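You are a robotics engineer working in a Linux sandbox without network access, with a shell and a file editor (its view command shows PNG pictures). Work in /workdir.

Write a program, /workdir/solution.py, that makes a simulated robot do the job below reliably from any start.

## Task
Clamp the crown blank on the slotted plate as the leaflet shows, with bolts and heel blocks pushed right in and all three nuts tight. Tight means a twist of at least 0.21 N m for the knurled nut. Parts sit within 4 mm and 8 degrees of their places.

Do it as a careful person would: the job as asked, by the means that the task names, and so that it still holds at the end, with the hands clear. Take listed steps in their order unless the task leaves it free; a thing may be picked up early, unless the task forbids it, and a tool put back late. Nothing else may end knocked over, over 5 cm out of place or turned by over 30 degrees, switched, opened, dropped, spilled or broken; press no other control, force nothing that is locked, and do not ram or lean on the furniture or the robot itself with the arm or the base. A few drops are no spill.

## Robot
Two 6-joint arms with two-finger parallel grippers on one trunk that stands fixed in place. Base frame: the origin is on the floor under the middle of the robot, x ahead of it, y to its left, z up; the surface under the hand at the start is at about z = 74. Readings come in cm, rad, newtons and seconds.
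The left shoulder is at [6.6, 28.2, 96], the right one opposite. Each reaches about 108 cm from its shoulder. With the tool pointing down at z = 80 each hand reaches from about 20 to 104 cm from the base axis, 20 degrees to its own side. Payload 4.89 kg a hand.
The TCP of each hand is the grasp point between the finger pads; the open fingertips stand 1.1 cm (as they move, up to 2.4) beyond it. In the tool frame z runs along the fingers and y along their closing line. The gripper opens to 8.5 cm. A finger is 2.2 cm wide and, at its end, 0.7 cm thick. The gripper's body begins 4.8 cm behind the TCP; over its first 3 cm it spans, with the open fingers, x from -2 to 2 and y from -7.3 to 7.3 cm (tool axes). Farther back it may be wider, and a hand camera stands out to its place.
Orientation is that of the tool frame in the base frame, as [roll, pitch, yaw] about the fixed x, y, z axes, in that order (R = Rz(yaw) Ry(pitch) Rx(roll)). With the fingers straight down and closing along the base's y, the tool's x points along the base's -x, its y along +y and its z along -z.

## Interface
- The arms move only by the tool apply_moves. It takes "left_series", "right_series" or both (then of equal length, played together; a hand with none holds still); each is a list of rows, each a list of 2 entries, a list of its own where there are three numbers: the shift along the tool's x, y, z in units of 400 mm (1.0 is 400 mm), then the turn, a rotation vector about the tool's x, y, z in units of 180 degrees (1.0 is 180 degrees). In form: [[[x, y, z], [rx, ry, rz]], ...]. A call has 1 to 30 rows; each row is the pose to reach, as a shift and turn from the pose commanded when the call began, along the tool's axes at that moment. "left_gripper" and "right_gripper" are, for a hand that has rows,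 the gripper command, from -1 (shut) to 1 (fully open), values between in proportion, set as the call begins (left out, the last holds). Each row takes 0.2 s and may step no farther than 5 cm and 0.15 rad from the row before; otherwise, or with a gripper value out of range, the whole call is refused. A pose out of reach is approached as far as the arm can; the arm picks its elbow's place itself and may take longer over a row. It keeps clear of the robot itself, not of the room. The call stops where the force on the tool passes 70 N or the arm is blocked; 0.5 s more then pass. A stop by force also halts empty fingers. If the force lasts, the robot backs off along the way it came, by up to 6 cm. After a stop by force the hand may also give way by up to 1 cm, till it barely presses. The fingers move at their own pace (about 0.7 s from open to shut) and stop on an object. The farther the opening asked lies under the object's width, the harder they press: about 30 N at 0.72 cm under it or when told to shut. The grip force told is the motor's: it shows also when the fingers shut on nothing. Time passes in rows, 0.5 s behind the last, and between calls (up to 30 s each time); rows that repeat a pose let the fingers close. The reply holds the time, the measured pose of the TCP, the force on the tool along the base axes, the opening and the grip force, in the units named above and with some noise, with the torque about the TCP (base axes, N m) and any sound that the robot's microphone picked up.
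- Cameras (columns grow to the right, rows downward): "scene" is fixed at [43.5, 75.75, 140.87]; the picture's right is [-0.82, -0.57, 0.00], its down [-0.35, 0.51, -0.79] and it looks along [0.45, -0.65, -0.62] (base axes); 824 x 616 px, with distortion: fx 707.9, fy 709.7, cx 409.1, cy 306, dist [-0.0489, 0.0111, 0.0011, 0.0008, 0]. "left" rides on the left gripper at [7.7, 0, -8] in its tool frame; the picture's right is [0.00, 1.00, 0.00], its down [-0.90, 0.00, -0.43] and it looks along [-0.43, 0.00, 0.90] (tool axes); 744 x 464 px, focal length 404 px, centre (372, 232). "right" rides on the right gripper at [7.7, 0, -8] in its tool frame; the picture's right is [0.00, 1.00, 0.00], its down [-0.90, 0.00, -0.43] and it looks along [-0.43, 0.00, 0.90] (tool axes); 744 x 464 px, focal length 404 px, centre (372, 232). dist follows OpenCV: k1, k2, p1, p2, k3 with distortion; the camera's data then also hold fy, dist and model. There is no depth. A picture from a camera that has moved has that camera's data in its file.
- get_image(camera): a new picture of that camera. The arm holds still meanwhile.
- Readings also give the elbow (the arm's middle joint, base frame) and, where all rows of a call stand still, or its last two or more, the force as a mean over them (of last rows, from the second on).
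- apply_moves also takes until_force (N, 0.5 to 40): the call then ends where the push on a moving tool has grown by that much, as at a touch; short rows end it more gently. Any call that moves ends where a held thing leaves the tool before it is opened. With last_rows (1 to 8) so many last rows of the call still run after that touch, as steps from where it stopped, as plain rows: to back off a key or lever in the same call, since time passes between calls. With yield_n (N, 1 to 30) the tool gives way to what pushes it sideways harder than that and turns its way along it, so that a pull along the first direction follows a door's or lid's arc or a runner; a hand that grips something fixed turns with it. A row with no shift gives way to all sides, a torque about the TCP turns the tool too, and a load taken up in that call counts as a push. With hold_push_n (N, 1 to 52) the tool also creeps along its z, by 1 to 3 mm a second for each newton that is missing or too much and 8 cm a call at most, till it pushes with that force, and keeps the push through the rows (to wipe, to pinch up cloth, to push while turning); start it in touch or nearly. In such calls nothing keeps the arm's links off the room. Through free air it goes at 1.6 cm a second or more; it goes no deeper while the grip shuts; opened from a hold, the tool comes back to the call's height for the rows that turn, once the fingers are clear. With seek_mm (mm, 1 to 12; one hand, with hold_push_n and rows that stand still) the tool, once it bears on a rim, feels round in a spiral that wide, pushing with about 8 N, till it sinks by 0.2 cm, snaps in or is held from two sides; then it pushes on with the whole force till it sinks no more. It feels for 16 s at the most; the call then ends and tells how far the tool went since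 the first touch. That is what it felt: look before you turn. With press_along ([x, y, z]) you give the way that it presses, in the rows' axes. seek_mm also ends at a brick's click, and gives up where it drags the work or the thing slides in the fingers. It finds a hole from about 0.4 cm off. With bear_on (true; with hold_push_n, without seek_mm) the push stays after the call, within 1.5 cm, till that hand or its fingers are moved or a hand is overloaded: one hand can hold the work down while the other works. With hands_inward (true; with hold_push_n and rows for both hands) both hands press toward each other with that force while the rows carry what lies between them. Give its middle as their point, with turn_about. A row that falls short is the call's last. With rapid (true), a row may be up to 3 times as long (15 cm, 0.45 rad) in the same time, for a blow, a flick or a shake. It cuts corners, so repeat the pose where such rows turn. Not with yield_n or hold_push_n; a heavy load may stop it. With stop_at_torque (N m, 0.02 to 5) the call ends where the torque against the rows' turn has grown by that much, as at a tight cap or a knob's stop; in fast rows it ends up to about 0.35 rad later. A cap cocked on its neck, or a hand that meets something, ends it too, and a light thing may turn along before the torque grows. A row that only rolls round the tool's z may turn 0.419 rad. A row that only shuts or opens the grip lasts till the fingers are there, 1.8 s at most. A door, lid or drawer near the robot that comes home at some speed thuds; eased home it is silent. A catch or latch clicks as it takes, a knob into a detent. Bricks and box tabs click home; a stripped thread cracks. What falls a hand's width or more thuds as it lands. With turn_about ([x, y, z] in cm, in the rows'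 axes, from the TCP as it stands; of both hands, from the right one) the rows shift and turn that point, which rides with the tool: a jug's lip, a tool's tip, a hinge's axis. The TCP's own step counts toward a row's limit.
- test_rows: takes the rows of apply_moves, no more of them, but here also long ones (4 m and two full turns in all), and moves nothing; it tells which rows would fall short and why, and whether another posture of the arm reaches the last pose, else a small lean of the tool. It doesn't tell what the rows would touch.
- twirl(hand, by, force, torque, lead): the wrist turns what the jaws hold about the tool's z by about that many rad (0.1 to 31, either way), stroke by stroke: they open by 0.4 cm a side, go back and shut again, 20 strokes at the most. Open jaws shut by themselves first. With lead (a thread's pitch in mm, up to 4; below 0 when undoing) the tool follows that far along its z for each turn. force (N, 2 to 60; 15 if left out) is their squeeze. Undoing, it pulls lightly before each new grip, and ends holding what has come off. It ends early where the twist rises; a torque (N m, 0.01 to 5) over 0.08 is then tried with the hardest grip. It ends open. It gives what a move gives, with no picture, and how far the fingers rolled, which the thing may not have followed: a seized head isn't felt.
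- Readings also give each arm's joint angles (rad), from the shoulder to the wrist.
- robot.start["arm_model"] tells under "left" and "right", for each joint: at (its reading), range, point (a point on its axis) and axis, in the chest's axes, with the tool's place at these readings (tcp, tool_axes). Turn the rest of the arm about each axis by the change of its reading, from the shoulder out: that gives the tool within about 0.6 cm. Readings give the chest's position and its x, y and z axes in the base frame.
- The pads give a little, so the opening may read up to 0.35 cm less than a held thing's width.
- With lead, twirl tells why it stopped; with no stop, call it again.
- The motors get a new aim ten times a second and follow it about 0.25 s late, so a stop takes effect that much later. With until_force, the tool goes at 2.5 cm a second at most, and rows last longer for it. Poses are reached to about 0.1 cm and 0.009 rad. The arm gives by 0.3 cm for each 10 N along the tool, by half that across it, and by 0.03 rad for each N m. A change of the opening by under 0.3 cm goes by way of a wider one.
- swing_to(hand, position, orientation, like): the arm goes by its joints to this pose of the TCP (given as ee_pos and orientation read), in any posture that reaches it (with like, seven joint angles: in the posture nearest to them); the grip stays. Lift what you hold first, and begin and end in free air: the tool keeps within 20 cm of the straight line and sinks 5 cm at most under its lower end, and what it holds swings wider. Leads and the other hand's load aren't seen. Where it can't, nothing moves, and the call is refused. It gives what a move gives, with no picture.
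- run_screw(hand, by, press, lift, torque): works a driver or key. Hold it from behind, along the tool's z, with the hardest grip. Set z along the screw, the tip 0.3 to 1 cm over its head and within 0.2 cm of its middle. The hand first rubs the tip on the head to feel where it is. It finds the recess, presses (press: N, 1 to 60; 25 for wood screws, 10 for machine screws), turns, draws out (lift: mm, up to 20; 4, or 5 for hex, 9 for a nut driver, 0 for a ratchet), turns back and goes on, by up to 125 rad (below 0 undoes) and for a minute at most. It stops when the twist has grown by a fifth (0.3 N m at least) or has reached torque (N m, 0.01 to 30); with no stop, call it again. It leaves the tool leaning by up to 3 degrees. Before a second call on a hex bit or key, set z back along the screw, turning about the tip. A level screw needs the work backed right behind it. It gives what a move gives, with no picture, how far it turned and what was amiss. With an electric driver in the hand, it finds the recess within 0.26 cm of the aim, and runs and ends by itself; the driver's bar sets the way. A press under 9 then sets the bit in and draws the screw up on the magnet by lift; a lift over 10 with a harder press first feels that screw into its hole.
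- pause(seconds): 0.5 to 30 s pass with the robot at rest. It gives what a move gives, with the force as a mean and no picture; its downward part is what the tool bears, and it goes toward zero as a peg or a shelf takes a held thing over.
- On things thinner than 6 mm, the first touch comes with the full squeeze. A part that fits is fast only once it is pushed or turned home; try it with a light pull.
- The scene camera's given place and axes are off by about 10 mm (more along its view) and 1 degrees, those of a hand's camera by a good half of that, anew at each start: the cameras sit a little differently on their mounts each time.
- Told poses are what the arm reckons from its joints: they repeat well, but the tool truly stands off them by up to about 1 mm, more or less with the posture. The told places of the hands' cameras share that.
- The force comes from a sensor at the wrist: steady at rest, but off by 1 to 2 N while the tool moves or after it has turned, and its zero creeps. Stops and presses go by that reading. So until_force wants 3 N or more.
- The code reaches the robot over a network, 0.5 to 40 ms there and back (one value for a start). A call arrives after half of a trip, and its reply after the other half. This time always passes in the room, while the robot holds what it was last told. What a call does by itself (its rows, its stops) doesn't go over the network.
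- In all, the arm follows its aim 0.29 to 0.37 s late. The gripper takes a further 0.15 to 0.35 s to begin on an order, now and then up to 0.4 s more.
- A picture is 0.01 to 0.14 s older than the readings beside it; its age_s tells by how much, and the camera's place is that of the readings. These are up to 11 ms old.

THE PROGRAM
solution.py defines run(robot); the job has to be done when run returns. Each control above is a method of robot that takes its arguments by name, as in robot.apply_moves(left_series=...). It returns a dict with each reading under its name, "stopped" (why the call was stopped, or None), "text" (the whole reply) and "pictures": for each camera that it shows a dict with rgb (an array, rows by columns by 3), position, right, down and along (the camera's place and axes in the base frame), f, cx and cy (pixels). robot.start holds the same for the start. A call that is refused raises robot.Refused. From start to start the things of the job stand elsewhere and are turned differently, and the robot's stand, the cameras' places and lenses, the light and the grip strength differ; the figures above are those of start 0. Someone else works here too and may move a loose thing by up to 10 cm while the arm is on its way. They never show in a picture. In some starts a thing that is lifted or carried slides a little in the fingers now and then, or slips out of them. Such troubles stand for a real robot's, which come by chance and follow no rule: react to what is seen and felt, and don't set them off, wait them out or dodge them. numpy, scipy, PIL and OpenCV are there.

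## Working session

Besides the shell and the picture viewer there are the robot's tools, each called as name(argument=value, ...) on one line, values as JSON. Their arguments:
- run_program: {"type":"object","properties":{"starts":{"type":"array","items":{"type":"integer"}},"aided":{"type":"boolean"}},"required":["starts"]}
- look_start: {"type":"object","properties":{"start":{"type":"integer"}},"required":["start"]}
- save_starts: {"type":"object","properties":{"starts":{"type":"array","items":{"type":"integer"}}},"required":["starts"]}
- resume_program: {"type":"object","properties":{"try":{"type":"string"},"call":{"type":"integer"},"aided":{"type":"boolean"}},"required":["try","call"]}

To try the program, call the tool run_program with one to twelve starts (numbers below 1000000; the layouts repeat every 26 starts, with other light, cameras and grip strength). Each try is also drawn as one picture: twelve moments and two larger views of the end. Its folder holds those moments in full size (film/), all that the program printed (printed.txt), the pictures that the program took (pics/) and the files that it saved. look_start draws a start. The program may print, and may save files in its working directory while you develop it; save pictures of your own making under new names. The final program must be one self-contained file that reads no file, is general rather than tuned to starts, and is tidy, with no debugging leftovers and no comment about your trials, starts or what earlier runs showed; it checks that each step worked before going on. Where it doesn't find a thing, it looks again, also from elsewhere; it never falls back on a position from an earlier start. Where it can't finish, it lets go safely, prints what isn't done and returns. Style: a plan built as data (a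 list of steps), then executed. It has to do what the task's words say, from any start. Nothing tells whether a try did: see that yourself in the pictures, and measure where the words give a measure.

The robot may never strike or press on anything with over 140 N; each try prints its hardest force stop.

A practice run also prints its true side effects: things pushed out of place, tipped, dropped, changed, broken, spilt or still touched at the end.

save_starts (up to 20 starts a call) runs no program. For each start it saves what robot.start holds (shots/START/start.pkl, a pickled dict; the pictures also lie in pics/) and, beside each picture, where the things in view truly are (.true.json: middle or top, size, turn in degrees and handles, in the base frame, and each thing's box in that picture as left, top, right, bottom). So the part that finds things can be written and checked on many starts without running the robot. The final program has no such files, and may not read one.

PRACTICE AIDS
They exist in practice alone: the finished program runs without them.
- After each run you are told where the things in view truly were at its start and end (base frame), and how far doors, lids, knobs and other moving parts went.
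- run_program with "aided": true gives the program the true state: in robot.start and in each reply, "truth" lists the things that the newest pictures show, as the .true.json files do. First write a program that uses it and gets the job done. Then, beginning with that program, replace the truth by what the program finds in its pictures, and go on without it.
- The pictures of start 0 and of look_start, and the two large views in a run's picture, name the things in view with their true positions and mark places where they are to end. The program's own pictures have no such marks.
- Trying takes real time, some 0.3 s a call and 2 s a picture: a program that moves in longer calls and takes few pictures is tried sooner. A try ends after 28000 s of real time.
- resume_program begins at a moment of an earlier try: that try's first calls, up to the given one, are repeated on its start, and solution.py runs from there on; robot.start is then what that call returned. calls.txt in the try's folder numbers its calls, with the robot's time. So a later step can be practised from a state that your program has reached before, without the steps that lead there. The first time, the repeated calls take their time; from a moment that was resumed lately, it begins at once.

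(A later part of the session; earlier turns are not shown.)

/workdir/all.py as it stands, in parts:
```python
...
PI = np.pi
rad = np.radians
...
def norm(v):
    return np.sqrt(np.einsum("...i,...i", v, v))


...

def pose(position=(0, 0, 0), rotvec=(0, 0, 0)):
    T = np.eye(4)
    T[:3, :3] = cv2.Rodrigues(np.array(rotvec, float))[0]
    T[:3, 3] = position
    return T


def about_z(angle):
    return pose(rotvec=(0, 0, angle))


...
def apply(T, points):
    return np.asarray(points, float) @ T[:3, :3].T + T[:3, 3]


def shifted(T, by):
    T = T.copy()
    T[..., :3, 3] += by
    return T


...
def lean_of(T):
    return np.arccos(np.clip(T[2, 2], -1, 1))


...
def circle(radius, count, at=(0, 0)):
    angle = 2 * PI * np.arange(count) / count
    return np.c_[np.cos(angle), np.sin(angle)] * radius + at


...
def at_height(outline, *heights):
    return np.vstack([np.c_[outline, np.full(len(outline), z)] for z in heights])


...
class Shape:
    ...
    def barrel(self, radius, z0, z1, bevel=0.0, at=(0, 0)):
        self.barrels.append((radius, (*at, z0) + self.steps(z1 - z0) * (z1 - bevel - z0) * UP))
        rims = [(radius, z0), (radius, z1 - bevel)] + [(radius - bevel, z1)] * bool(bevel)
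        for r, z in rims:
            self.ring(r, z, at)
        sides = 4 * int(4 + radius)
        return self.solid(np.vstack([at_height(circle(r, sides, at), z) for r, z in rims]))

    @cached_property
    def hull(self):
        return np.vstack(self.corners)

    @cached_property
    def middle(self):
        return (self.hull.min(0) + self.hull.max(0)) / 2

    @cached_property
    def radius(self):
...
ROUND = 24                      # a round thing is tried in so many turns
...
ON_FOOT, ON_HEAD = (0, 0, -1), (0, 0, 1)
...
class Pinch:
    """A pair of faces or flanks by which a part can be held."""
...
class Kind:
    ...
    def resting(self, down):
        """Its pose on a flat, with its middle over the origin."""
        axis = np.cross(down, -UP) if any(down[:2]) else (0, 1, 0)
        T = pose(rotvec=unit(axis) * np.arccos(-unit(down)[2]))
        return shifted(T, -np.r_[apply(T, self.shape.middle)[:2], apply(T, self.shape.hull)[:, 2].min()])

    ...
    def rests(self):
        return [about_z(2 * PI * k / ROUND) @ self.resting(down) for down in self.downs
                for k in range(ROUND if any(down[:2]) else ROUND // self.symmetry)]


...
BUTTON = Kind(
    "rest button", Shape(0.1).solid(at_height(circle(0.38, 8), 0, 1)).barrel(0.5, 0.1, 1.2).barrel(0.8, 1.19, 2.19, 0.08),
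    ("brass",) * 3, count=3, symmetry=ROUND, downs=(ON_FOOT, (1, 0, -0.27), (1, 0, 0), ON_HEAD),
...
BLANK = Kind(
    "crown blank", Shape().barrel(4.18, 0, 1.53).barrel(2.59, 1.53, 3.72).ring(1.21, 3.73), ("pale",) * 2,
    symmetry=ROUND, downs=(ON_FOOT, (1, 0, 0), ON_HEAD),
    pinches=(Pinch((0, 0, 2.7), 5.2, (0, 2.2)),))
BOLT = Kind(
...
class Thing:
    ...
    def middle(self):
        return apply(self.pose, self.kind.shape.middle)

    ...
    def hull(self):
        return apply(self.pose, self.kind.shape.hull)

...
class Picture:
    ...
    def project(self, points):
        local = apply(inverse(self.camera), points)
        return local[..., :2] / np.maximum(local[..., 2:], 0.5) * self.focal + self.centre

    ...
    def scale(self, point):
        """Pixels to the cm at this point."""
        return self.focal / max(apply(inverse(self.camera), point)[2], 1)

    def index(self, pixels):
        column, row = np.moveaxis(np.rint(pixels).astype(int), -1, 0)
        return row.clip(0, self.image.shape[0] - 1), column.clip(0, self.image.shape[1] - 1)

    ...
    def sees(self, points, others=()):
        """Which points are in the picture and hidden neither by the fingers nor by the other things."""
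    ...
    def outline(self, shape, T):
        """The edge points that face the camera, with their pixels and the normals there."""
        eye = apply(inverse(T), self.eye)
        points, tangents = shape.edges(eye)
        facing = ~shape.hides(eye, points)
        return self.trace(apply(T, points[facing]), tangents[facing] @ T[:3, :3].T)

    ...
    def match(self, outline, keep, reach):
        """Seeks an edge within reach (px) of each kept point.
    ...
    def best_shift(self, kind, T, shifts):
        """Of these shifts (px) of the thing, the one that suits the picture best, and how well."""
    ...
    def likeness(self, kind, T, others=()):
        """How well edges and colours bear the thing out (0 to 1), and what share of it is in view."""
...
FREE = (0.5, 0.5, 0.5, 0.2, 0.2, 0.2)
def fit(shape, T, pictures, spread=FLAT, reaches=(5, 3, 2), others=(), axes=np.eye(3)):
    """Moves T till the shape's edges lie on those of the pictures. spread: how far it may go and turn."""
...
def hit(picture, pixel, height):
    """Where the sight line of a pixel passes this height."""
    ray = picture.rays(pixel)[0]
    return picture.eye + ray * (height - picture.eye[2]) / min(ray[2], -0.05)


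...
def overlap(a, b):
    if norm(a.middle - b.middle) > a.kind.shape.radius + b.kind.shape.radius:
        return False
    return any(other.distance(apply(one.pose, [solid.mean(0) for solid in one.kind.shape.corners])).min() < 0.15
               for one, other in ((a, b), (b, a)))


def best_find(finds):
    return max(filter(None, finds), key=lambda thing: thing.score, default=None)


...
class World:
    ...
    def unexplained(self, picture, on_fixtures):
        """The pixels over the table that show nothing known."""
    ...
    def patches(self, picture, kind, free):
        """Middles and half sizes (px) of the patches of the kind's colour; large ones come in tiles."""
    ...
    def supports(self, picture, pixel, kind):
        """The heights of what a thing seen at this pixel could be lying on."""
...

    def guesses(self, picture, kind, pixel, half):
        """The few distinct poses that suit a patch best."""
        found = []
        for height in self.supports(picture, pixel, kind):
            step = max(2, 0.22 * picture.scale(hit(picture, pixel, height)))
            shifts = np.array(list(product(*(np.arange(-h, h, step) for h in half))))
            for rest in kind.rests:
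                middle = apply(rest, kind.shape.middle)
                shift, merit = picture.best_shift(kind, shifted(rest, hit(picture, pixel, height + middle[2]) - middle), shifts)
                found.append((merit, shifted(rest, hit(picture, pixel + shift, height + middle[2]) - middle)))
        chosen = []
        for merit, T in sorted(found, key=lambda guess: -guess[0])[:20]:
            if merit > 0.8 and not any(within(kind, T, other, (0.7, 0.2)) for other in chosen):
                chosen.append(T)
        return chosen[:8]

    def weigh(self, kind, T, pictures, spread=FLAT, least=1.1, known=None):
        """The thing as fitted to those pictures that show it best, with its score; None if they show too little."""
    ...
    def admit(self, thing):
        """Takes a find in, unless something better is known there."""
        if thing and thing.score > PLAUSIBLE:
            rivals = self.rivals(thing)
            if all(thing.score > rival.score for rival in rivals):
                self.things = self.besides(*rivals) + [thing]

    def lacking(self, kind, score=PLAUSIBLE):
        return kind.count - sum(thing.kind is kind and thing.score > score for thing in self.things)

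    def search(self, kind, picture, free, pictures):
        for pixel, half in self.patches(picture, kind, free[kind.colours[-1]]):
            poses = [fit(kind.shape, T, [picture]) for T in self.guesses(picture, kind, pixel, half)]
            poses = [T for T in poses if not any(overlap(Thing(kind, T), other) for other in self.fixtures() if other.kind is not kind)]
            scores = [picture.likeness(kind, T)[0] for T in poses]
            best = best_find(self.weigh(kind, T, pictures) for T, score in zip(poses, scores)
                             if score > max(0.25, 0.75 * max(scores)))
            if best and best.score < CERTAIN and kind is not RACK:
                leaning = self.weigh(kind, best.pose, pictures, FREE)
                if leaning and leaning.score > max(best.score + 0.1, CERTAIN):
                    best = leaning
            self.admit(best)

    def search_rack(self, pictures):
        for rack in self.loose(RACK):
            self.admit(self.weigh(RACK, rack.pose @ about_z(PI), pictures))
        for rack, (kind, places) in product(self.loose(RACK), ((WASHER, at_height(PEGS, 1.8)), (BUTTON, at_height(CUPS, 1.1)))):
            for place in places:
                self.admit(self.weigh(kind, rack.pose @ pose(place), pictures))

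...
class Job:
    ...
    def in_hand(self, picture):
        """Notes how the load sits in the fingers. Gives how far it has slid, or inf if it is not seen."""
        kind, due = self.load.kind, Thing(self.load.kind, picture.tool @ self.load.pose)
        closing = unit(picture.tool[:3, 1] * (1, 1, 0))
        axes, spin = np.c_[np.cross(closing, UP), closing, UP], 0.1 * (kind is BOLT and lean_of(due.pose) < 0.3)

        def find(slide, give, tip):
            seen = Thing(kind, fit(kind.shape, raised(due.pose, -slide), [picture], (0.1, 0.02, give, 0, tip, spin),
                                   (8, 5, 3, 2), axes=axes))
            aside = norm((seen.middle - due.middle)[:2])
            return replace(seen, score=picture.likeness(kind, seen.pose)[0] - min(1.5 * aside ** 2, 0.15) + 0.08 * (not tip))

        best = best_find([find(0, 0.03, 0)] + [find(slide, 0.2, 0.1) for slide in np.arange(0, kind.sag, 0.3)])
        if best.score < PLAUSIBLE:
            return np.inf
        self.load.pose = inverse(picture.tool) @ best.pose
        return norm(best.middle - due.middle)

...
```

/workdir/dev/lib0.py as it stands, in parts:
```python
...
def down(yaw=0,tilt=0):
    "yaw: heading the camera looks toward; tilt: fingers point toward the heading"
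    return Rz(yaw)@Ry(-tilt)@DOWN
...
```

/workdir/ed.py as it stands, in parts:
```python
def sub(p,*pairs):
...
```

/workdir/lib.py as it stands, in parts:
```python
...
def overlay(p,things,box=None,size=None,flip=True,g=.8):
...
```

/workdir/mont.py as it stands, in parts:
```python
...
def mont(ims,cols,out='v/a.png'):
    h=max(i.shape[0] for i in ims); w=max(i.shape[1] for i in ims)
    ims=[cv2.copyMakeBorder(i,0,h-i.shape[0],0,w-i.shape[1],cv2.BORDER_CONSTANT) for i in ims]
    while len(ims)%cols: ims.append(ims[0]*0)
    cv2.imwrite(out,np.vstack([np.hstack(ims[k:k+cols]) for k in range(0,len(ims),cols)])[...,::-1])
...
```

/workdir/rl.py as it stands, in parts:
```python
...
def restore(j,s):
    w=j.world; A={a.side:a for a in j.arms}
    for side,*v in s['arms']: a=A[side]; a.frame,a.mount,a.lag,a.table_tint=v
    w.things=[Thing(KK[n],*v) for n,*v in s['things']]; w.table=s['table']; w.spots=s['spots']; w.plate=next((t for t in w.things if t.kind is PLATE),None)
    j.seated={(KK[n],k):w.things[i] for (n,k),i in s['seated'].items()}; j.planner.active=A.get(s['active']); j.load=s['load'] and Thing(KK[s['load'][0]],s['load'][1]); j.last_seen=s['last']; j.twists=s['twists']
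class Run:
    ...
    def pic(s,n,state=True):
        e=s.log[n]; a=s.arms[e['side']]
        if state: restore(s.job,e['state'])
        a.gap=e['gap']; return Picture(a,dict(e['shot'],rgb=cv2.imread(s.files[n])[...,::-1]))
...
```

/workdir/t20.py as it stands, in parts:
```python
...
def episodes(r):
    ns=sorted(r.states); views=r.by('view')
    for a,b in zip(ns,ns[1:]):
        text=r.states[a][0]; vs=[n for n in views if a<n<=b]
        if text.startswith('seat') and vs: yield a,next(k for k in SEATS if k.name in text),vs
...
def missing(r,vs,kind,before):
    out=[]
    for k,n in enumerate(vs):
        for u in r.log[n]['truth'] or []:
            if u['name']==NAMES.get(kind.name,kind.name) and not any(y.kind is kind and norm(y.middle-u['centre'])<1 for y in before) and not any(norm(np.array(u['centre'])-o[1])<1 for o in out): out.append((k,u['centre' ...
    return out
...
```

```bash
cat /tmp/bash_jobs.1000/ba3456c03b67/stdout | sed -E 's/ +/ /g' | cut -c1-230
```

```text
019_131 53 rest button OK 3/3 1s [('[103. -24.2 74.8]', 90, 0.54)] [(0, [103.0, -24.2, 74.8], 90)]
019_131 72 rest button OK 3/3 2s [('[ 91. -13.5 75.7]', 75, 0.54)] [(0, [91.0, -13.5, 75.7], 75)]
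019_132 168 tee bolt FAIL 11/11 76s [] [(0, [81.8, 11.9, 75.5], 80)]
019_132 193 tee bolt FAIL 11/11 36s [] [(0, [81.8, 11.9, 75.5], 80)]
021_134 43 rest button OK 7/7 3s [('[ 67.2 -20.2 74.7]', 90, 0.57)] [(0, [67.1, -20.3, 74.8], 90)]
021_134 162 crown blank OK 7/7 22s [('[ 78.5 -32.1 75.8]', 0, 0.8)] [(0, [78.4, -32.2, 75.9], 0)]
021_135 43 rest button FAIL 11/11 16s [] [(0, [76.3, -1.2, 77.7], 131)]
021_135 81 rest button FAIL 11/11 13s [] [(0, [76.3, -1.2, 77.7], 131)]
021_135 118 rest button FAIL 11/11 25s [('[89.9 -5. 78.2]', 0, 0.79)] [(0, [76.3, -1.2, 77.7], 131), (0, [89.8, -5.0, 78.0], 0)]
021_135 156 rest button FAIL 11/11 14s [] [(0, [76.3, -1.2, 77.7], 131)]
021_135 181 rest button FAIL 11/11 20s [] [(0, [76.3, -1.2, 77.7], 131)]
021_136 132 rest button FAIL 11/11 9s [] [(0, [61.7, -6.6, 75.1], 180)]
021_136 218 crown blank OK 3/3 19s [('[79. -2.7 78.4]', 171, 0.55)] [(0, [78.6, -3.0, 80.0], 19)]
021_137 269 rest button OK 3/3 1s [('[ 75.1 -14.9 74.7]', 90, 0.53)] [(0, [75.2, -14.8, 74.8], 90)]
021_138 214 rest button OK 7/7 2s [('[68. 12.2 75.1]', 180, 0.69)] [(0, [68.1, 12.2, 75.1], 180)]
021_138 288 rest button FAIL 11/11 12s [] [(0, [62.1, 14.9, 74.8], 90)]
021_139 59 rest button OK 3/3 1s [('[95. -4.5 74.8]', 75, 0.5)] [(0, [94.9, -4.6, 74.7], 75)]
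021_139 121 crown blank FAIL 11/11 164s [] [(0, [79.1, -3.7, 77.4], 23)]
021_139 146 crown blank FAIL 11/11 179s [] [(0, [79.1, -3.7, 77.4], 23)]
021_141 76 rest button OK 3/3 2s [('[ 88.6 -26.7 75.7]', 90, 0.55)] [(0, [88.7, -26.7, 75.8], 90)]
021_141 212 crown blank FAIL 11/11 153s [] [(0, [80.9, -28.9, 77.1], 126)]
021_141 237 crown blank FAIL 11/11 157s [] [(0, [80.9, -28.9, 77.1], 126)]
015_4 55 rest button FAIL 11/11 9s [] [(0, [59.0, -26.1, 74.8], 90)]
015_4 93 rest button OK 7/7 3s [('[ 58.9 -26. 74.8]', 90, 0.5)] [(0, [59.0, -26.1, 74.8], 90)]
108
```

```bash
cd /workdir && cat mont.py | head -20; cat > t21.py <<'E'
from t20 import *
CASES=[('019_start132',168),('021_start134',43),('021_start135',43),('021_start136',132),('021_start136',218),('021_start138',214),('021_start138',288),('021_start139',121),('021_start141',212),('015_start4',55)]
if __name__=='__main__':
  ims=[]
  for d,a in CASES:
    r=Run(d); _,kind,vs=next(e for e in episodes(r) if e[0]==a); restore(r.job,r.states[a][1]); m=missing(r,vs,kind,r.job.world.things)
    for n in vs[:3]:
        p=r.pic(n); c=p.project(np.array(m[0][1])); h=p.scale(np.array(m[0][1]))*(kind.shape.radius+1.5)
        ims.append(overlay(p,[],(*(c-h),*(c+h)),200))
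  rows=[np.hstack(ims[i:i+6]) for i in range(0,len(ims),6)]
  cv2.imwrite('v/a.png',np.vstack(rows)[...,::-1])
E
python3 t21.py
```

```text
import cv2,numpy as np,pickle,sys
def mont(ims,cols,out='v/a.png'):
    h=max(i.shape[0] for i in ims); w=max(i.shape[1] for i in ims)
    ims=[cv2.copyMakeBorder(i,0,h-i.shape[0],0,w-i.shape[1],cv2.BORDER_CONSTANT) for i in ims]
    while len(ims)%cols: ims.append(ims[0]*0)
    cv2.imwrite(out,np.vstack([np.hstack(ims[k:k+cols]) for k in range(0,len(ims),cols)])[...,::-1])
def gam(i,g=.7): return (255*(i/255.)**g).astype('u1')
```

View /workdir/v/a.png

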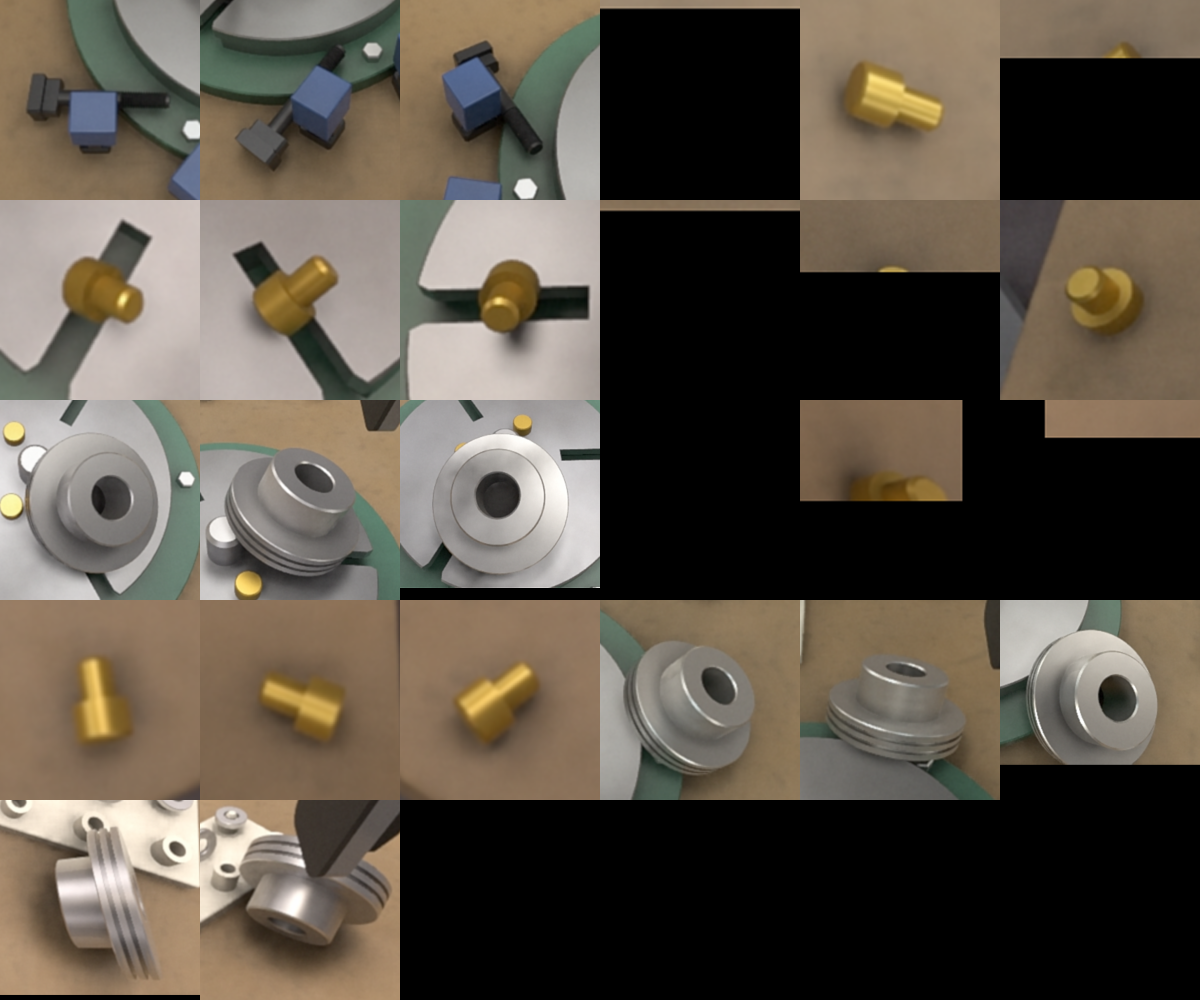

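```bash
cd /workdir && cat > t22.py <<'E'
from t21 import *
for d,a in [CASES[int(i)] for i in sys.argv[1:]]:
    r=Run(d); _,kind,vs=next(e for e in episodes(r) if e[0]==a); pics=[r.pic(n) for n in vs]; restore(r.job,r.states[a][1]); w=r.job.world; m=missing(r,vs,kind,w.things); c=np.array(m[0][1])
    print(d,m)
    for k,p in enumerate(pics):
        uv=p.project(c); 
        if not p.sees(c[None])[0]: print(k,'not seen',uv.round()); continue
        free=w.unexplained(p,True)[kind.colours[-1]]
        pa=[(x,h) for x,h in w.patches(p,kind,free) if norm(x-uv)<p.scale(c)*kind.shape.radius*1.3]
        print(k,uv.round(),'scale %.1f'%p.scale(c),'free',free[p.index(uv)],pa)
        for x,h in pa:
            for T in w.guesses(p,kind,x,h)[:4]:
                T=fit(kind.shape,T,[p]); t=w.weigh(kind,T,pics[:3] if k<3 else pics)
                print('   ',Thing(kind,T).middle,round(np.degrees(lean_of(T))),'%.2f'%p.likeness(kind,T)[0],t and (t.middle,'%.2f'%t.score))
E
python3 t22.py 6 3 9
```

```text
021_start138 [(0, [62.1, 14.9, 74.8], 90)]
0 [368. 106.] scale 14.7 free True [(array([368. , 106.5]), array([11.7 , 14.95]))]
    [62.13 14.92 74.79] 90 0.41 (array([62.14, 14.91, 74.79]), '0.40')
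    [61.84 14.97 75.09] 180 0.40 (array([61.84, 14.96, 75.09]), '0.20')
    [62.18 14.89 74.74] 75 0.33 (array([62.13, 14.91, 74.74]), '0.26')
    [61.64 14.74 75.09] 0 0.37 (array([61.76, 14.7 , 75.09]), '0.22')
1 [306. 133.] scale 17.4 free True [(array([306., 131.]), array([17.23, 15.23]))]
    [62.13 14.9  74.79] 90 0.51 (array([62.14, 14.91, 74.79]), '0.39')
    [62.15 14.86 74.74] 75 0.38 (array([62.12, 14.87, 74.74]), '0.28')
    [61.93 15.2  75.09] 0 0.25 (array([61.95, 15.24, 75.09]), '0.20')
    [62.05 14.89 74.74] 75 0.36 (array([61.92, 14.93, 74.74]), '0.30')
2 [439. 126.] scale 17.7 free True [(array([442., 126.]), array([17.33, 16.83]))]
    [62.19 14.89 74.79] 90 0.41 (array([62.14, 14.91, 74.79]), '0.40')
    [62.02 14.96 74.74] 75 0.31 (array([61.95, 14.96, 74.74]), '0.30')
    [61.97 14.84 74.74] 75 0.33 (array([61.9 , 14.83, 74.74]), '0.18')
    [61.51 15.03 75.09] 180 0.40 (array([61.5 , 15.06, 75.09]), '0.34')
3 not seen [162.   3.]
4 not seen [-132. -913.]
5 not seen [ 667. -926.]
6 [495.   4.] scale 15.2 free True [(array([495.5,  14.5]), array([12.1, 11.1]))]
    [62.35 15.05 75.09] 180 0.29 (array([62.47, 15.02, 75.09]), '0.17')
    [62.66 14.73 74.74] 75 0.12 (array([62.49, 14.73, 74.74]), '0.11')
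    [62.03 14.27 74.74] 75 0.39 (array([62.11, 14.25, 74.74]), '0.19')
7 not seen [1031.    8.]
8 not seen [1915. -901.]
9 not seen [1136. -880.]
10 [701.   9.] scale 14.8 free True [(array([703. ,  16.5]), array([14.24, 11.99]))]
    [62.08 14.88 74.79] 90 0.44 (array([62.13, 14.91, 74.79]), '0.39')
    [62.47 15.   75.09] 180 0.35 (array([62.48, 15.01, 75.09]), '0.17')
    [62.09 15.24 74.74] 75 0.35 (array([62.09, 15.28, 74.74]), '0.13')
    [62.12 14.88 74.79] 90 0.42 (array([62.13, 14.91, 74.79]), '0.40')
021_start136 [(0, [61.7, -6.6, 75.1], 180)]
0 not seen [415. -44.]
1 not seen [179. -18.]
2 [587.  88.] scale 18.8 free True [(array([585.,  88.]), array([17.69, 16.69]))]
    [61.72 -6.51 75.2 ] 180 0.84 None
    [61.45 -6.35 74.86] 75 0.49 None
    [62.22 -6.86 75.2 ] 0 0.52 None
    [61.45 -6.29 74.91] 90 0.43 None
3 not seen [711. -20.]
4 not seen [ 1227. -1025.]
5 not seen [  381. -1090.]
6 not seen [374. -24.]
7 not seen [-193.   -7.]
8 not seen [-1064. -1045.]
9 not seen [ -167. -1026.]
10 not seen [159.  -8.]
015_start4 [(0, [59.0, -26.1, 74.8], 90)]
0 not seen [ 293. -288.]
1 not seen [-73.  -7.]
2 not seen [ 817. -197.]
3 not seen [413. -47.]
4 not seen [  461. -1115.]
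5 not seen [ -430. -1165.]
6 not seen [ 81. -41.]
7 not seen [-577.  -67.]
8 not seen [-2508. -1559.]
9 not seen [-1367. -1556.]
10 not seen [-189.  -70.]
```

```bash
cd /workdir && for f in runs/01[5-9]*/out.txt runs/02[01]*/out.txt; do awk -v f=$f '/ plan /{p=$0} /left the tool/{print substr(f,6,12), p; w=1} /stock/&&w{print "     ",$0; w=0; v=1} / plan /&&v{print "     ",$0; v=0}' $f; done | sed -E 's/ +/ /g' | cut -c1-150; grep -h "tilt1[5-8][0-9]" runs/0{15,18,19,21}*/out.txt | wc -l; for f in runs/0{15,18,19,21}*/out.txt; do awk -v f=$f '/ plan /{p=$4" "$5} /confirm.*tilt1[5-8][0-9]/{print f,p,$1}' $f; done | grep -v button
```

```text
015_start1/o [30 42] plan rest button R cost 0.5 tilt(0,0) from [ 67. -34.1 75.1] to [81.4 6.7 76.1] 1s
 [47 91] stock 1s {} []
 [47 91] plan rest button L cost 0.5 tilt(0,0) from [79.8 1.9 78. ] to [81.4 6.7 76.1] 0s
015_start2/o [132 245] plan heel block R cost 0.7 tilt(0,0) from [75. 10.2 76.1] to [86.9 -7.9 75.2] 0s
 [150 275] stock 0s {} ['heel block [71.6 8.9 75.1] 0.63']
 [150 275] plan heel block R cost 1.4 tilt(14,14) from [80.8 12.9 76.1] to [86.9 -7.9 75.2] 0s
015_start2/o [178 319] plan heel block L cost 0.9 tilt(0,0) from [72.7 30.7 76.1] to [86.9 5.8 75.2] 0s
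 [198 354] stock 1s {} ['heel block [71.6 8.9 75.1] 0.63']
 [198 354] plan heel block L cost 0.7 tilt(7,7) from [88. 8.7 77.3] to [86.9 5.8 75.2] 0s
015_start22/ [166 313] plan heel block L cost 0.3 tilt(0,0) from [94.2 34.6 76.2] to [75.1 -0.9 75.3] 0s
 [183 340] stock 1s {} []
 [183 340] plan heel block L cost 0.3 tilt(0,0) from [89.4 26.9 76.2] to [75.1 -0.9 75.3] 0s
015_start4/o [44 95] plan rest button R cost 0.2 tilt(0,0) from [ 62.2 -24.8 75.1] to [ 81.4 -13.6 76.2] 0s
 [61 122] stock 1s {'rest button': np.int64(1)} []
 [78 148] plan rest button R cost 0.5 tilt(0,0) from [ 62.2 -20.3 75.1] to [ 81.4 -13.6 76.2] 0s
015_start6/o [277 512] plan knurled nut R cost 0.3 tilt(0,0) from [ 65.8 -24.5 74.8] to [85.8 -5.8 82.1] 0s
 [294 538] stock 0s {} ['knurled nut [ 65.6 -26.1 74.8] 0.63']
 [294 538] plan knurled nut R cost 0.3 tilt(0,0) from [ 75.2 -23.8 74.8] to [85.8 -5.8 82.1] 0s
015_start6/o [294 538] plan knurled nut R cost 0.3 tilt(0,0) from [ 75.2 -23.8 74.8] to [85.8 -5.8 82.1] 0s
 [311 565] stock 0s {} ['knurled nut [ 65.6 -26.1 74.8] 0.63']
 [311 565] plan knurled nut R cost 0.3 tilt(0,0) from [ 69. -37.4 74.8] to [85.8 -5.8 82.1] 0s
018_start116 [293 517] plan knurled nut R cost 0.5 tilt(0,0) from [ 81. -34.1 74.8] to [77.3 3.9 82. ] 0s
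 [311 546] stock 0s {} []
 [311 546] plan knurled nut R cost 0.2 tilt(0,0) from [ 80.7 -43.9 74.8] to [77.3 3.9 82. ] 0s
018_start117 [174 322] plan heel block L cost 0.8 tilt(0,0) from [80.5 25.6 76.1] to [86.9 6. 75.2] 0s
 [192 354] stock 0s {} ['heel block [88.1 24.3 75.1] 0.71']
 [192 354] plan heel block L cost 0.6 tilt(0,0) from [78.1 39.2 76.1] to [86.9 6. 75.2] 0s
018_start117 [252 468] plan strap clamp L cost 0.8 tilt(0,0) from [68.5 42. 74.7] to [77.4 -0.9 79.5] 0s
 [269 498] stock 1s {} []
 [269 498] plan strap clamp L cost 0.8 tilt(0,0) from [69.6 41.2 74.7] to [77.4 -0.9 79.5] 0s
019_start114 [354 650] plan strap clamp* L cost 11.4 tilt(41,-49) from [77.9 24.2 75.2] to [68.4 18. 74. ] 15s
 [371 698] stock 0s {} []
 [371 698] plan strap clamp L cost 0.7 tilt(0,0) from [72.9 23.3 74.7] to [77.4 -6.2 79.5] 0s
019_start114 [428 791] plan knurled nut R cost 0.2 tilt(0,0) from [ 68.8 -31.4 74.8] to [ 85.8 -11. 82.1] 0s
 [445 817] stock 1s {} ['knurled nut [ 67.8 -36. 75.4] 0.58']
 [445 817] plan knurled nut R cost 0.2 tilt(0,0) from [ 63. -33.9 74.8] to [ 85.8 -11. 82.1] 0s
019_start114 [494 898] plan knurled nut R cost 5.1 tilt(41,-49) from [ 67.8 -36. 75.4] to [77.4 -6.2 82.1] 0s
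 [511 927] stock 0s {} ['knurled nut [ 71.2 -24.9 74.8] 0.70']
 [511 927] plan knurled nut* R cost 6.8 tilt(-47,43) from [ 71.2 -24.9 74.8] to [ 64.2 -12.2 75.4] 1s
021_start134 [132 237] plan crown blank R cost 0.2 tilt(0,0) from [ 76.9 -33.2 75.8] to [ 83. -10.8 77.9] 0s
 [149 264] stock 1s {} []
 [149 264] plan crown blank R cost 0.2 tilt(0,0) from [ 76.9 -33.7 75.8] to [ 83. -10.8 77.9] 0s
021_start134 [293 592] plan tee bolt* L cost 7.7 tilt(-52,42) from [83.5 28.4 74.6] to [63.5 -4.5 73.9] 7s
 [311 633] stock 2s {} ['tee bolt [83.2 28.4 74.7] 0.68']
 [311 633] plan tee bolt* L cost 7.1 tilt(-52,42) from [83.2 28.4 74.7] to [63.5 -4.5 73.9] 6s
021_start134 [410 831] plan tee bolt* L cost 6.7 tilt(-47,49) from [66. 0.5 74.8] to [63.5 -4.5 73.9] 8s
 [427 868] stock 1s {} ['tee bolt [66.7 -0.4 74.6] 0.67']
 [427 868] plan tee bolt* L cost 7.5 tilt(45,-49) from [66.7 -0.4 74.6] to [63.5 -4.5 73.9] 9s
35
runs/019_start125/out.txt washer* R [371
runs/019_start125/out.txt washer* R [381
runs/019_start125/out.txt washer* R [391
runs/019_start125/out.txt washer* R [401
runs/019_start125/out.txt washer* R [411
runs/019_start125/out.txt washer* R [421
runs/019_start125/out.txt washer* R [431
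runs/019_start125/out.txt washer* R [441
runs/019_start125/out.txt washer* R [451
runs/019_start125/out.txt washer* R [461
runs/019_start127/out.txt heel block* [261
runs/019_start132/out.txt strap clamp* [419
runs/019_start132/out.txt strap clamp [421
runs/019_start132/out.txt strap clamp [433
runs/021_start134/out.txt strap clamp [597
runs/021_start134/out.txt strap clamp [616
runs/021_start134/out.txt strap clamp [628
runs/021_start134/out.txt washer R [677
runs/021_start134/out.txt washer R [689
```

```bash
cd /workdir && cat > /tmp/x.py <<'E'
import sys; sys.path.insert(0,'.')
from rl import *
ims=[]
for d in ('019_start132','021_start134','019_start114'):
    r=Run(d); got={}
    for n,e in r.log.items():
        for u in e['truth'] or []:
            if u['name']=='strap clamp':
                c=np.array(u['centre']); dist=norm(c-e['shot']['position']); k=round(u['tilt']/90)
                slant=np.arccos((e['shot']['position'][2]-c[2])/dist)
                if dist<24: got.setdefault(k,[]).append((-slant+dist/40,n,c))
    for k,v in got.items():
        cnt=0
        for _,n,c in sorted(v,key=lambda x:x[0]):
            p=r.pic(n)
            if not p.sees(c+at_height(circle(3,8),0)).all(): continue
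            uv=p.project(c); h=p.scale(c)*4; im=overlay(p,[],(*(uv-h),*(uv+h)),240,g=.55); cv2.putText(im,str(k*90),(4,16),0,.5,(255,255,0)); ims.append(im); cnt+=1
            if cnt==2: break
mont(ims[:15],5)
E
python3 /tmp/x.py
```

```text
(no output)
```

View /workdir/v/a.png

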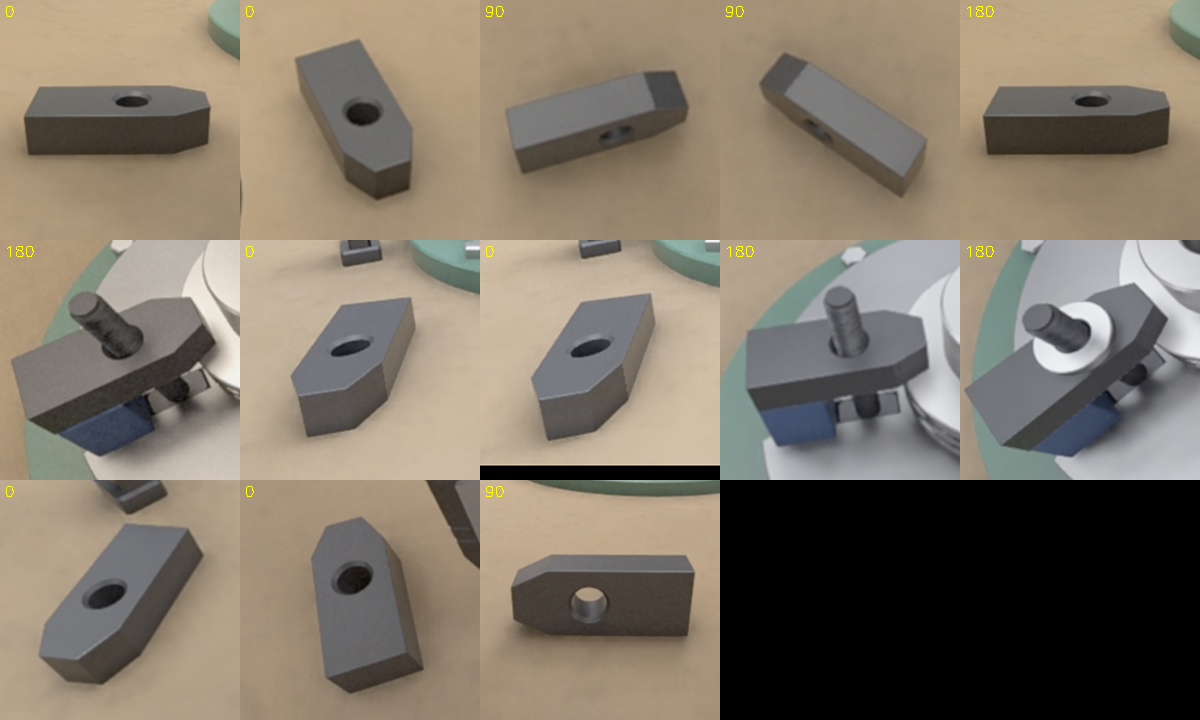

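```bash
cd /workdir && cat > /tmp/x.py <<'E'
import sys; sys.path.insert(0,'.')
from t21 import *
ims=[]
for d,a in (('021_start138',288),('021_start137',269),('021_start139',59),('019_start131',53)):
    r=Run(d); _,kind,vs=next(e for e in episodes(r) if e[0]==a); pics=[r.pic(n) for n in vs[:3]]; restore(r.job,r.states[a][1]); w=r.job.world; m=missing(r,vs,kind,w.things); c=np.array(m[0][1])
    t=best_find(w.weigh(kind,shifted(T,np.r_[c[:2],w.table]),pics) for T in kind.rests)
    print(d,t.score,[ '%.1f'%p.grain for p in pics])
    for p in pics:
        o=p.outline(kind.shape,t.pose); P,_,off,wt=p.match(o,np.ones(len(o[0]),bool),2); s=wt*np.exp(-(off/1.4)**2)
        uv=p.project(t.middle); h=p.scale(c)*1.7; im=overlay(p,[],(*(uv-h),*(uv+h)),300); sc=150/h
        for q,v,ww in zip(o[1],s,wt): cv2.circle(im,tuple(((uv+h-q)*sc).astype(int)),2,(0,255,0) if v>.5 else (255,0,0) if ww>.5 else (0,0,255),-1)
        ims.append(im)
mont(ims,4)
E
python3 /tmp/x.py
```

```text
021_start138 0.39703123616407415 ['0.8', '0.8', '0.8']
021_start137 0.5251935045188937 ['0.8', '0.8', '0.8']
021_start139 0.4953789680752642 ['0.9', '1.0', '0.9']
019_start131 0.5364514749998286 ['1.9', '1.9', '2.0']
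```

View /workdir/v/a.png

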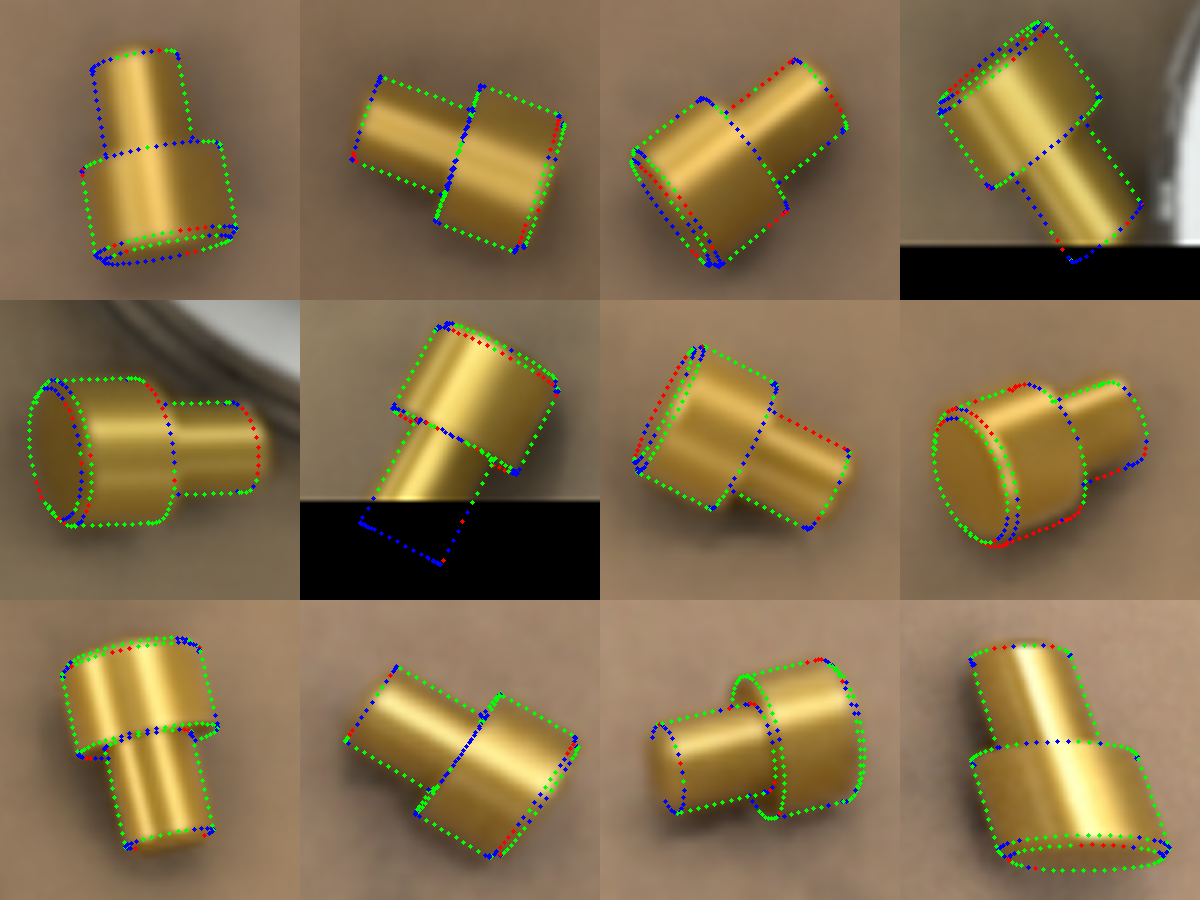

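```bash
cd /workdir && cat ed.py && python3 - <<'E'
from ed import sub
sub('c','''        return [about_z(2 * PI * k / ROUND) @ self.resting(down) for down in self.downs
                for k in range(ROUND if any(down[:2]) else ROUND // self.symmetry)]
''','''        return self.all_round(self.downs)

    @cached_property
    def slants(self):
        """Poses in which it may lean on something."""
        sides = [(1, 0), (0, 1), (-1, 0)][:max(1, 4 - self.symmetry)]
        return self.all_round((x, y, -1 / np.tan(lean)) for (x, y), lean in product(sides, rad(range(20, 180, 20))))
''','''    @cached_property
    def rests(self):''','''    def all_round(self, downs):
        return [about_z(2 * PI * k / ROUND) @ self.resting(down) for down in downs
                for k in range(ROUND if any(down[:2]) else ROUND // self.symmetry)]

    @cached_property
    def rests(self):''',
'.barrel(0.5, 0.1, 1.2)','.barrel(0.5, 0.05, 1.25)',
'''symmetry=ROUND, downs=(ON_FOOT, (1, 0, 0), ON_HEAD),
    pinches=(Pinch((0, 0, 2.7)''','''symmetry=ROUND, downs=(ON_FOOT, (1, 0, 0), (1, 0, 0.73), ON_HEAD),
    pinches=(Pinch((0, 0, 2.7)''',
'''symmetry=ROUND, downs=(ON_FOOT, (1, 0, 0), ON_HEAD),
    pinches=(Pinch((0, 0, 1.05)''','''symmetry=ROUND, downs=(ON_FOOT, (1, 0, -0.78), (1, 0, 0), ON_HEAD),
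    pinches=(Pinch((0, 0, 1.05)''')
sub('f','def guesses(self, picture, kind, pixel, half):','def guesses(self, picture, kind, rests, pixel, half):',
'for rest in kind.rests:\n                middle','for rest in rests:\n                middle',
'self.guesses(picture, kind, pixel, half)]','self.guesses(picture, kind, kind.rests, pixel, half)]',
'''    def search_rack(self''','''    def search_aslant(self, kind, pictures):
        """Seeks a missing part that leans on something or is half hidden."""
        for picture in pictures:
            finds = []
            for pixel, half in self.patches(picture, kind, self.unexplained(picture, True)[kind.colours[-1]]):
                half = np.maximum(half, 0.8 * kind.shape.radius * picture.scale(hit(picture, pixel, self.table)))
                finds += [self.weigh(kind, T, pictures, FREE)
                          for T in self.guesses(picture, kind, kind.rests + kind.slants, pixel, half)]
            finds = [find for find in finds if find and not any(overlap(find, other) for other in self.things)]
            print('   ',[(f.middle.round(1),round(np.degrees(lean_of(f.pose))),float(f.score.round(2))) for f in sorted(finds,key=lambda f:-f.score)[:4]],time.process_time())
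            self.admit(best_find(finds))
            if self.lacking(kind) <= 0:
                return

    def search_rack(self''')
E
cat > t23.py <<'E'
from t21 import *
for d,a in [CASES[int(i)] for i in sys.argv[1:]]:
    r=Run(d); _,kind,vs=next(e for e in episodes(r) if e[0]==a); pics=[r.pic(n) for n in vs]; restore(r.job,r.states[a][1]); w=r.job.world; m=missing(r,vs,kind,w.things); c=np.array(m[0][1])
    print(d,m,time.process_time()); w.admit=lambda t:0
    w.search_aslant(kind,pics[:3])
E
(timeout 560 python3 t23.py 0 2 6 > /tmp/b1.txt 2>&1 & timeout 560 python3 -u t23.py 4 7 8 > /tmp/b2.txt 2>&1; wait); cat /tmp/b1.txt /tmp/b2.txt | sed 's/array//g'
```

```text
def sub(p,*pairs):
    import glob
    p=glob.glob(f'/workdir/src/{p}_*.py')[0] if len(p)==1 else p
    s=open(p).read()
    for a,b in zip(pairs[::2],pairs[1::2]):
        if isinstance(a,tuple):
            assert s.count(a[0])==1,(s.count(a[0]),a[0]); i=s.index(a[0]); j=s.index(a[1],i+1) if a[1] else len(s); s=s[:i]+b+s[j:]
        else:
            assert s.count(a)==1,(s.count(a),a); s=s.replace(a,b)
    open(p,'w').write(s)
019_start132 [(0, [81.8, 11.9, 75.5], 80)] 1.558239912
    [(([82.3, 14.7, 77.9]), 18, 0.19), (([82.1, 14.9, 77.9]), 20, 0.18), (([82.4, 14.6, 78.2]), 23, 0.15), (([82.5, 13.7, 78.3]), 25, 0.15)] 49.488701582
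    [(([83.4, 15.9, 77.9]), 24, 0.16), (([85. ,  7. , 80.2]), 140, 0.13), (([81.9, 15.7, 78.2]), 160, 0.13), (([78.1,  0.4, 77.9]), 101, 0.13)] 100.729601227
    [(([82.1, 13.6, 77.5]), 39, 0.22), (([78.5,  2.1, 80.7]), 38, 0.19), (([78.9, 10.3, 79.4]), 157, 0.12), (([79. , 10.1, 79.3]), 159, 0.12)] 161.764096109
021_start135 [(0, [76.3, -1.2, 77.7], 131)] 162.708103925
    [(([76.5, -1.3, 77.9]), 133, 0.69), (([76.4, -1.1, 78.2]), 155, 0.41), (([76.3, -0.9, 78.5]), 164, 0.31), (([76.5, -1.1, 78.4]), 21, 0.18)] 163.937666075
    [(([76.5, -1.3, 77.9]), 133, 0.69), (([76.3, -1. , 78.5]), 161, 0.33), (([76.4, -0.7, 78. ]), 161, 0.3), (([76.6, -1.4, 77.7]), 78, 0.28)] 165.216898794
    [(([76.5, -1.3, 77.9]), 133, 0.69), (([76.5, -1.3, 77.9]), 133, 0.69), (([76.5, -1.3, 77.9]), 134, 0.68), (([76.7, -1.1, 78.1]), 43, 0.3)] 166.494140351
021_start138 [(0, [62.1, 14.9, 74.8], 90)] 167.312189463
    [(([62.1, 14.9, 74.7]), 90, 0.39), (([61.5, 14.9, 75.3]), 172, 0.31), (([62.2, 14.9, 74.9]), 102, 0.3), (([61.8, 15. , 75.1]), 156, 0.3)] 168.200827403
    [(([62.2, 14.9, 74.9]), 94, 0.4), (([62.3, 14.9, 74.8]), 109, 0.26), (([61.8, 15.1, 75.1]), 162, 0.21), (([61.7, 15.3, 75.3]), 161, 0.21)] 169.062488138
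    [(([62.1, 14.9, 74.9]), 91, 0.42), (([62.2, 14.7, 74.9]), 112, 0.25), (([61.7, 14.8, 75. ]), 152, 0.24), (([61.6, 14.9, 75.3]), 165, 0.21)] 169.937132096
021_start136 [(0, [78.6, -3.0, 80.0], 19)] 0.88383904
    [(([79.1, -2.5, 80.7]), 127, 0.17), (([79.7, -3.9, 80.8]), 117, 0.15), (([79.5, -2.4, 80.9]), 119, 0.12), (([79.9, -4. , 79.7]), 158, 0.12)] 67.487805389
    [(([78.7, -2.9, 80.1]), 18, 0.73), (([ 88.6, -20.1,  78.9]), 59, 0.14), (([86.3,  1.7, 79.9]), 120, 0.1), (([80.1,  3. , 79.9]), 147, 0.09)] 130.688904683
    [(([79.1, -2.2, 79.8]), 141, 0.21), (([78.7, -3.6, 80.7]), 121, 0.18), (([79.6, -2.5, 80.2]), 119, 0.14), (([79.2, -2.5, 81.1]), 90, 0.11)] 186.959858809
021_start139 [(0, [79.1, -3.7, 77.4], 23)] 187.806326666
    [(([79.2, -3.6, 77.5]), 23, 0.75), (([79.4, -3.2, 75.5]), 177, 0.44), (([79.2, -3.6, 77.8]), 38, 0.3), (([79.6, -2.8, 76.4]), 157, 0.23)] 274.280425537
    [(([79.2, -3.6, 77.5]), 23, 0.75), (([78.7, -2.3, 76.9]), 128, 0.22), (([88.8,  6.7, 78.3]), 53, 0.14), (([79.1, -5.5, 75.8]), 4, 0.14)] 351.903376714
    [(([79.2, -3.6, 77.5]), 23, 0.75), (([78.9, -3.8, 77.5]), 41, 0.24), (([80.1, -2.9, 77.4]), 21, 0.23), (([79.5, -2.3, 77.1]), 123, 0.15)] 430.769139592
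021_start141 [(0, [80.9, -28.9, 77.1], 126)] 431.725321948
    [(([ 81.8, -28.2,  77.7]), 124, 0.24), (([ 83.7, -27.3,  78.2]), 124, 0.19), (([ 83.8, -27.8,  77.4]), 125, 0.19), (([ 86.4, -24.3,  78.2]), 140, 0.16)] 519.026011809
```

```bash
cd /workdir && cat > /tmp/x.py <<'E'
import sys; sys.path.insert(0,'.')
from t21 import *
ims=[]
for d,a in (CASES[0],CASES[8]):
    r=Run(d); _,kind,vs=next(e for e in episodes(r) if e[0]==a); pics=[r.pic(n) for n in vs[:3]]; restore(r.job,r.states[a][1]); w=r.job.world; m=missing(r,vs,kind,w.things); c=np.array(m[0][1])
    Ts=[shifted(T,c-apply(T,kind.shape.middle)) for T in kind.rests+kind.slants if abs(np.degrees(lean_of(T))-m[0][2])<3]
    t=best_find(w.weigh(kind,T,pics,FREE) for T in Ts)
    print(d,t.score,t.middle,np.degrees(lean_of(t.pose)),t.hull[:,2].min(),[o.kind.name for o in w.things if overlap(t,o)])
    for p in pics:
        if not p.sees(t.hull).any(): continue
        uv=p.project(t.middle); print(uv,'merit',p.best_shift(kind,t.pose,np.zeros((1,2)))[1],p.likeness(kind,t.pose),p.likeness(kind,t.pose,w.things))
        for fx in (False,True):
          for x,h in w.patches(p,kind,w.unexplained(p,fx)[kind.colours[-1]]):
            print('   patch',fx,x,h,np.round(w.supports(p,x,kind),1))
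            if kind is BLANK and not fx:
              for T in w.guesses(p,kind,kind.rests,x,h)[:3]:
                T=fit(kind.shape,T,[p]); u=w.weigh(kind,T,pics); print('      ',Thing(kind,T).middle,round(np.degrees(lean_of(T))),'%.2f'%p.likeness(kind,T)[0],u and u.score)
        ims.append(overlay(p,[t],t,300))
mont(ims,3)
E
python3 /tmp/x.py | sed 's/np.float64//g' | cut -c1-200
```

```text
019_start132 0.5754461591202297 [81.85 11.88 75.61] 80.40193811762437 74.04622085276338 []
[377.53 188.48] merit 1.413450923230913 ((0.5717849411258238), (1.0)) ((0.6244738389313836), (0.8983957219251337))
   patch False [418.5 188. ] [12.84 15.09] [74.]
   patch True [341.5 165. ] [17.99 20.24] [74.  75.2]
   patch True [418.5 188. ] [12.84 15.09] [74.]
   patch True [234.5 252.5] [20.5 12. ] [74. 77.]
   patch True [292.  278.5] [12.09 20.34] [74. 77.]
   patch True [249.5 291. ] [16.27 10.52] [74.  77.  79.5]
[389.4  183.24] merit 1.1105904388737369 ((0.5459814371555667), (1.0)) ((0.6489403431232429), (0.7728613569321534))
   patch False [409.5 144. ] [25.69 21.44] [74.]
   patch True [409.5 148. ] [25.65 23.4 ] [74.]
   patch True [410. 306.] [18.25 15.25] [74. 77.]
   patch True [351.5 323.5] [14.33 18.83] [74. 77.]
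   patch True [405.5 352.5] [11.02 11.52] [74.  79.5]
   patch True [305.5 363.5] [9.43 9.43] [74. 77.]
   patch True [407. 390.] [12.88  8.38] [74.  77.  81.7]
[367.6  189.36] merit 1.1047243601397463 ((0.3546479162399796), (1.0)) ((0.6657474281277638), (0.6586666666666666))
   patch False [393.5 141.5] [17.72 19.22] [74.]
   patch False [390.5 228.5] [15.81 12.31] [74.]
   patch True [358.5  37.5] [16.31 24.31] [74.  75.2]
   patch True [195.5 131. ] [20.86 28.61] [74. 77.]
   patch True [369.  156.5] [29.82 27.07] [74.  75.2]
   patch True [142.5 146. ] [22.21 19.46] [74.  77.  79.5]
   patch True [ 85.5 182. ] [18.84 18.09] [74.  77.  81.7]
   patch True [390.5 228.5] [15.81 12.31] [74.]
021_start141 0.4767809521909558 [ 80.94 -28.95  77.18] 126.3959813539226 73.99226919446059 []
[117.31  95.45] merit 1.4150666510509604 ((0.6337813891951544), (1.0)) ((0.6337813891951544), (1.0))
   patch False [114.  85.] [31.5 33. ] [74.]
       [ 82.14 -28.52  77.17] 126 0.44 0.2450378032483939
       [ 82.05 -28.72  78.17] 90 0.14 0.12039252911873802
       [ 81.79 -28.63  78.17] 90 0.17 0.1246892909815831
   patch True [75. 90.] [62.6 64.6] [74.]
   patch True [ 75. 208.] [62.6 64.6] [74.  74.9]
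   patch True [189.5  90. ] [63.1 64.6] [74.]
   patch True [189.5 208. ] [63.1 64.6] [74.  74.9]
   patch True [385.5 167.5] [77.58 65.58] [74.  76.9]
   patch True [385.5 289. ] [77.58 66.08] [74.  76.9]
   patch True [531.  167.5] [78.08 65.58] [74.  76.9]
   patch True [531. 289.] [78.08 66.08] [74.  76.9]
[180.95 305.88] merit 1.017718077744341 ((0.42342072671375647), (0.8976377952755905)) ((0.42342072671375647), (0.8976377952755905))
   patch False [190.5 302.5] [23.33 18.33] [74.]
       [ 81.11 -29.26  77.17] 126 0.23 0.3083665002079345
       [ 82.37 -28.54  77.17] 126 0.10 0.06935119276527477
       [ 82.52 -29.18  77.17] 126 0.10 0.0868424193451722
   patch False [120.5 318.5] [12.66 12.66] [74.]
   patch True [416.5  80. ] [105.26  72.76] [74.  76.9]
   patch True [416.5 212. ] [105.26  72.76] [74.  76.9]
   patch True [614.  80.] [105.76  72.76] [74.  76.9]
   patch True [614. 212.] [105.76  72.76] [74.  76.9]
   patch True [209. 319.] [59.88 64.88] [74.]
   patch True [319.5 319. ] [60.38 64.88] [74.  74.9]
   patch True [120.5 318.5] [12.66 12.66] [74.]
```

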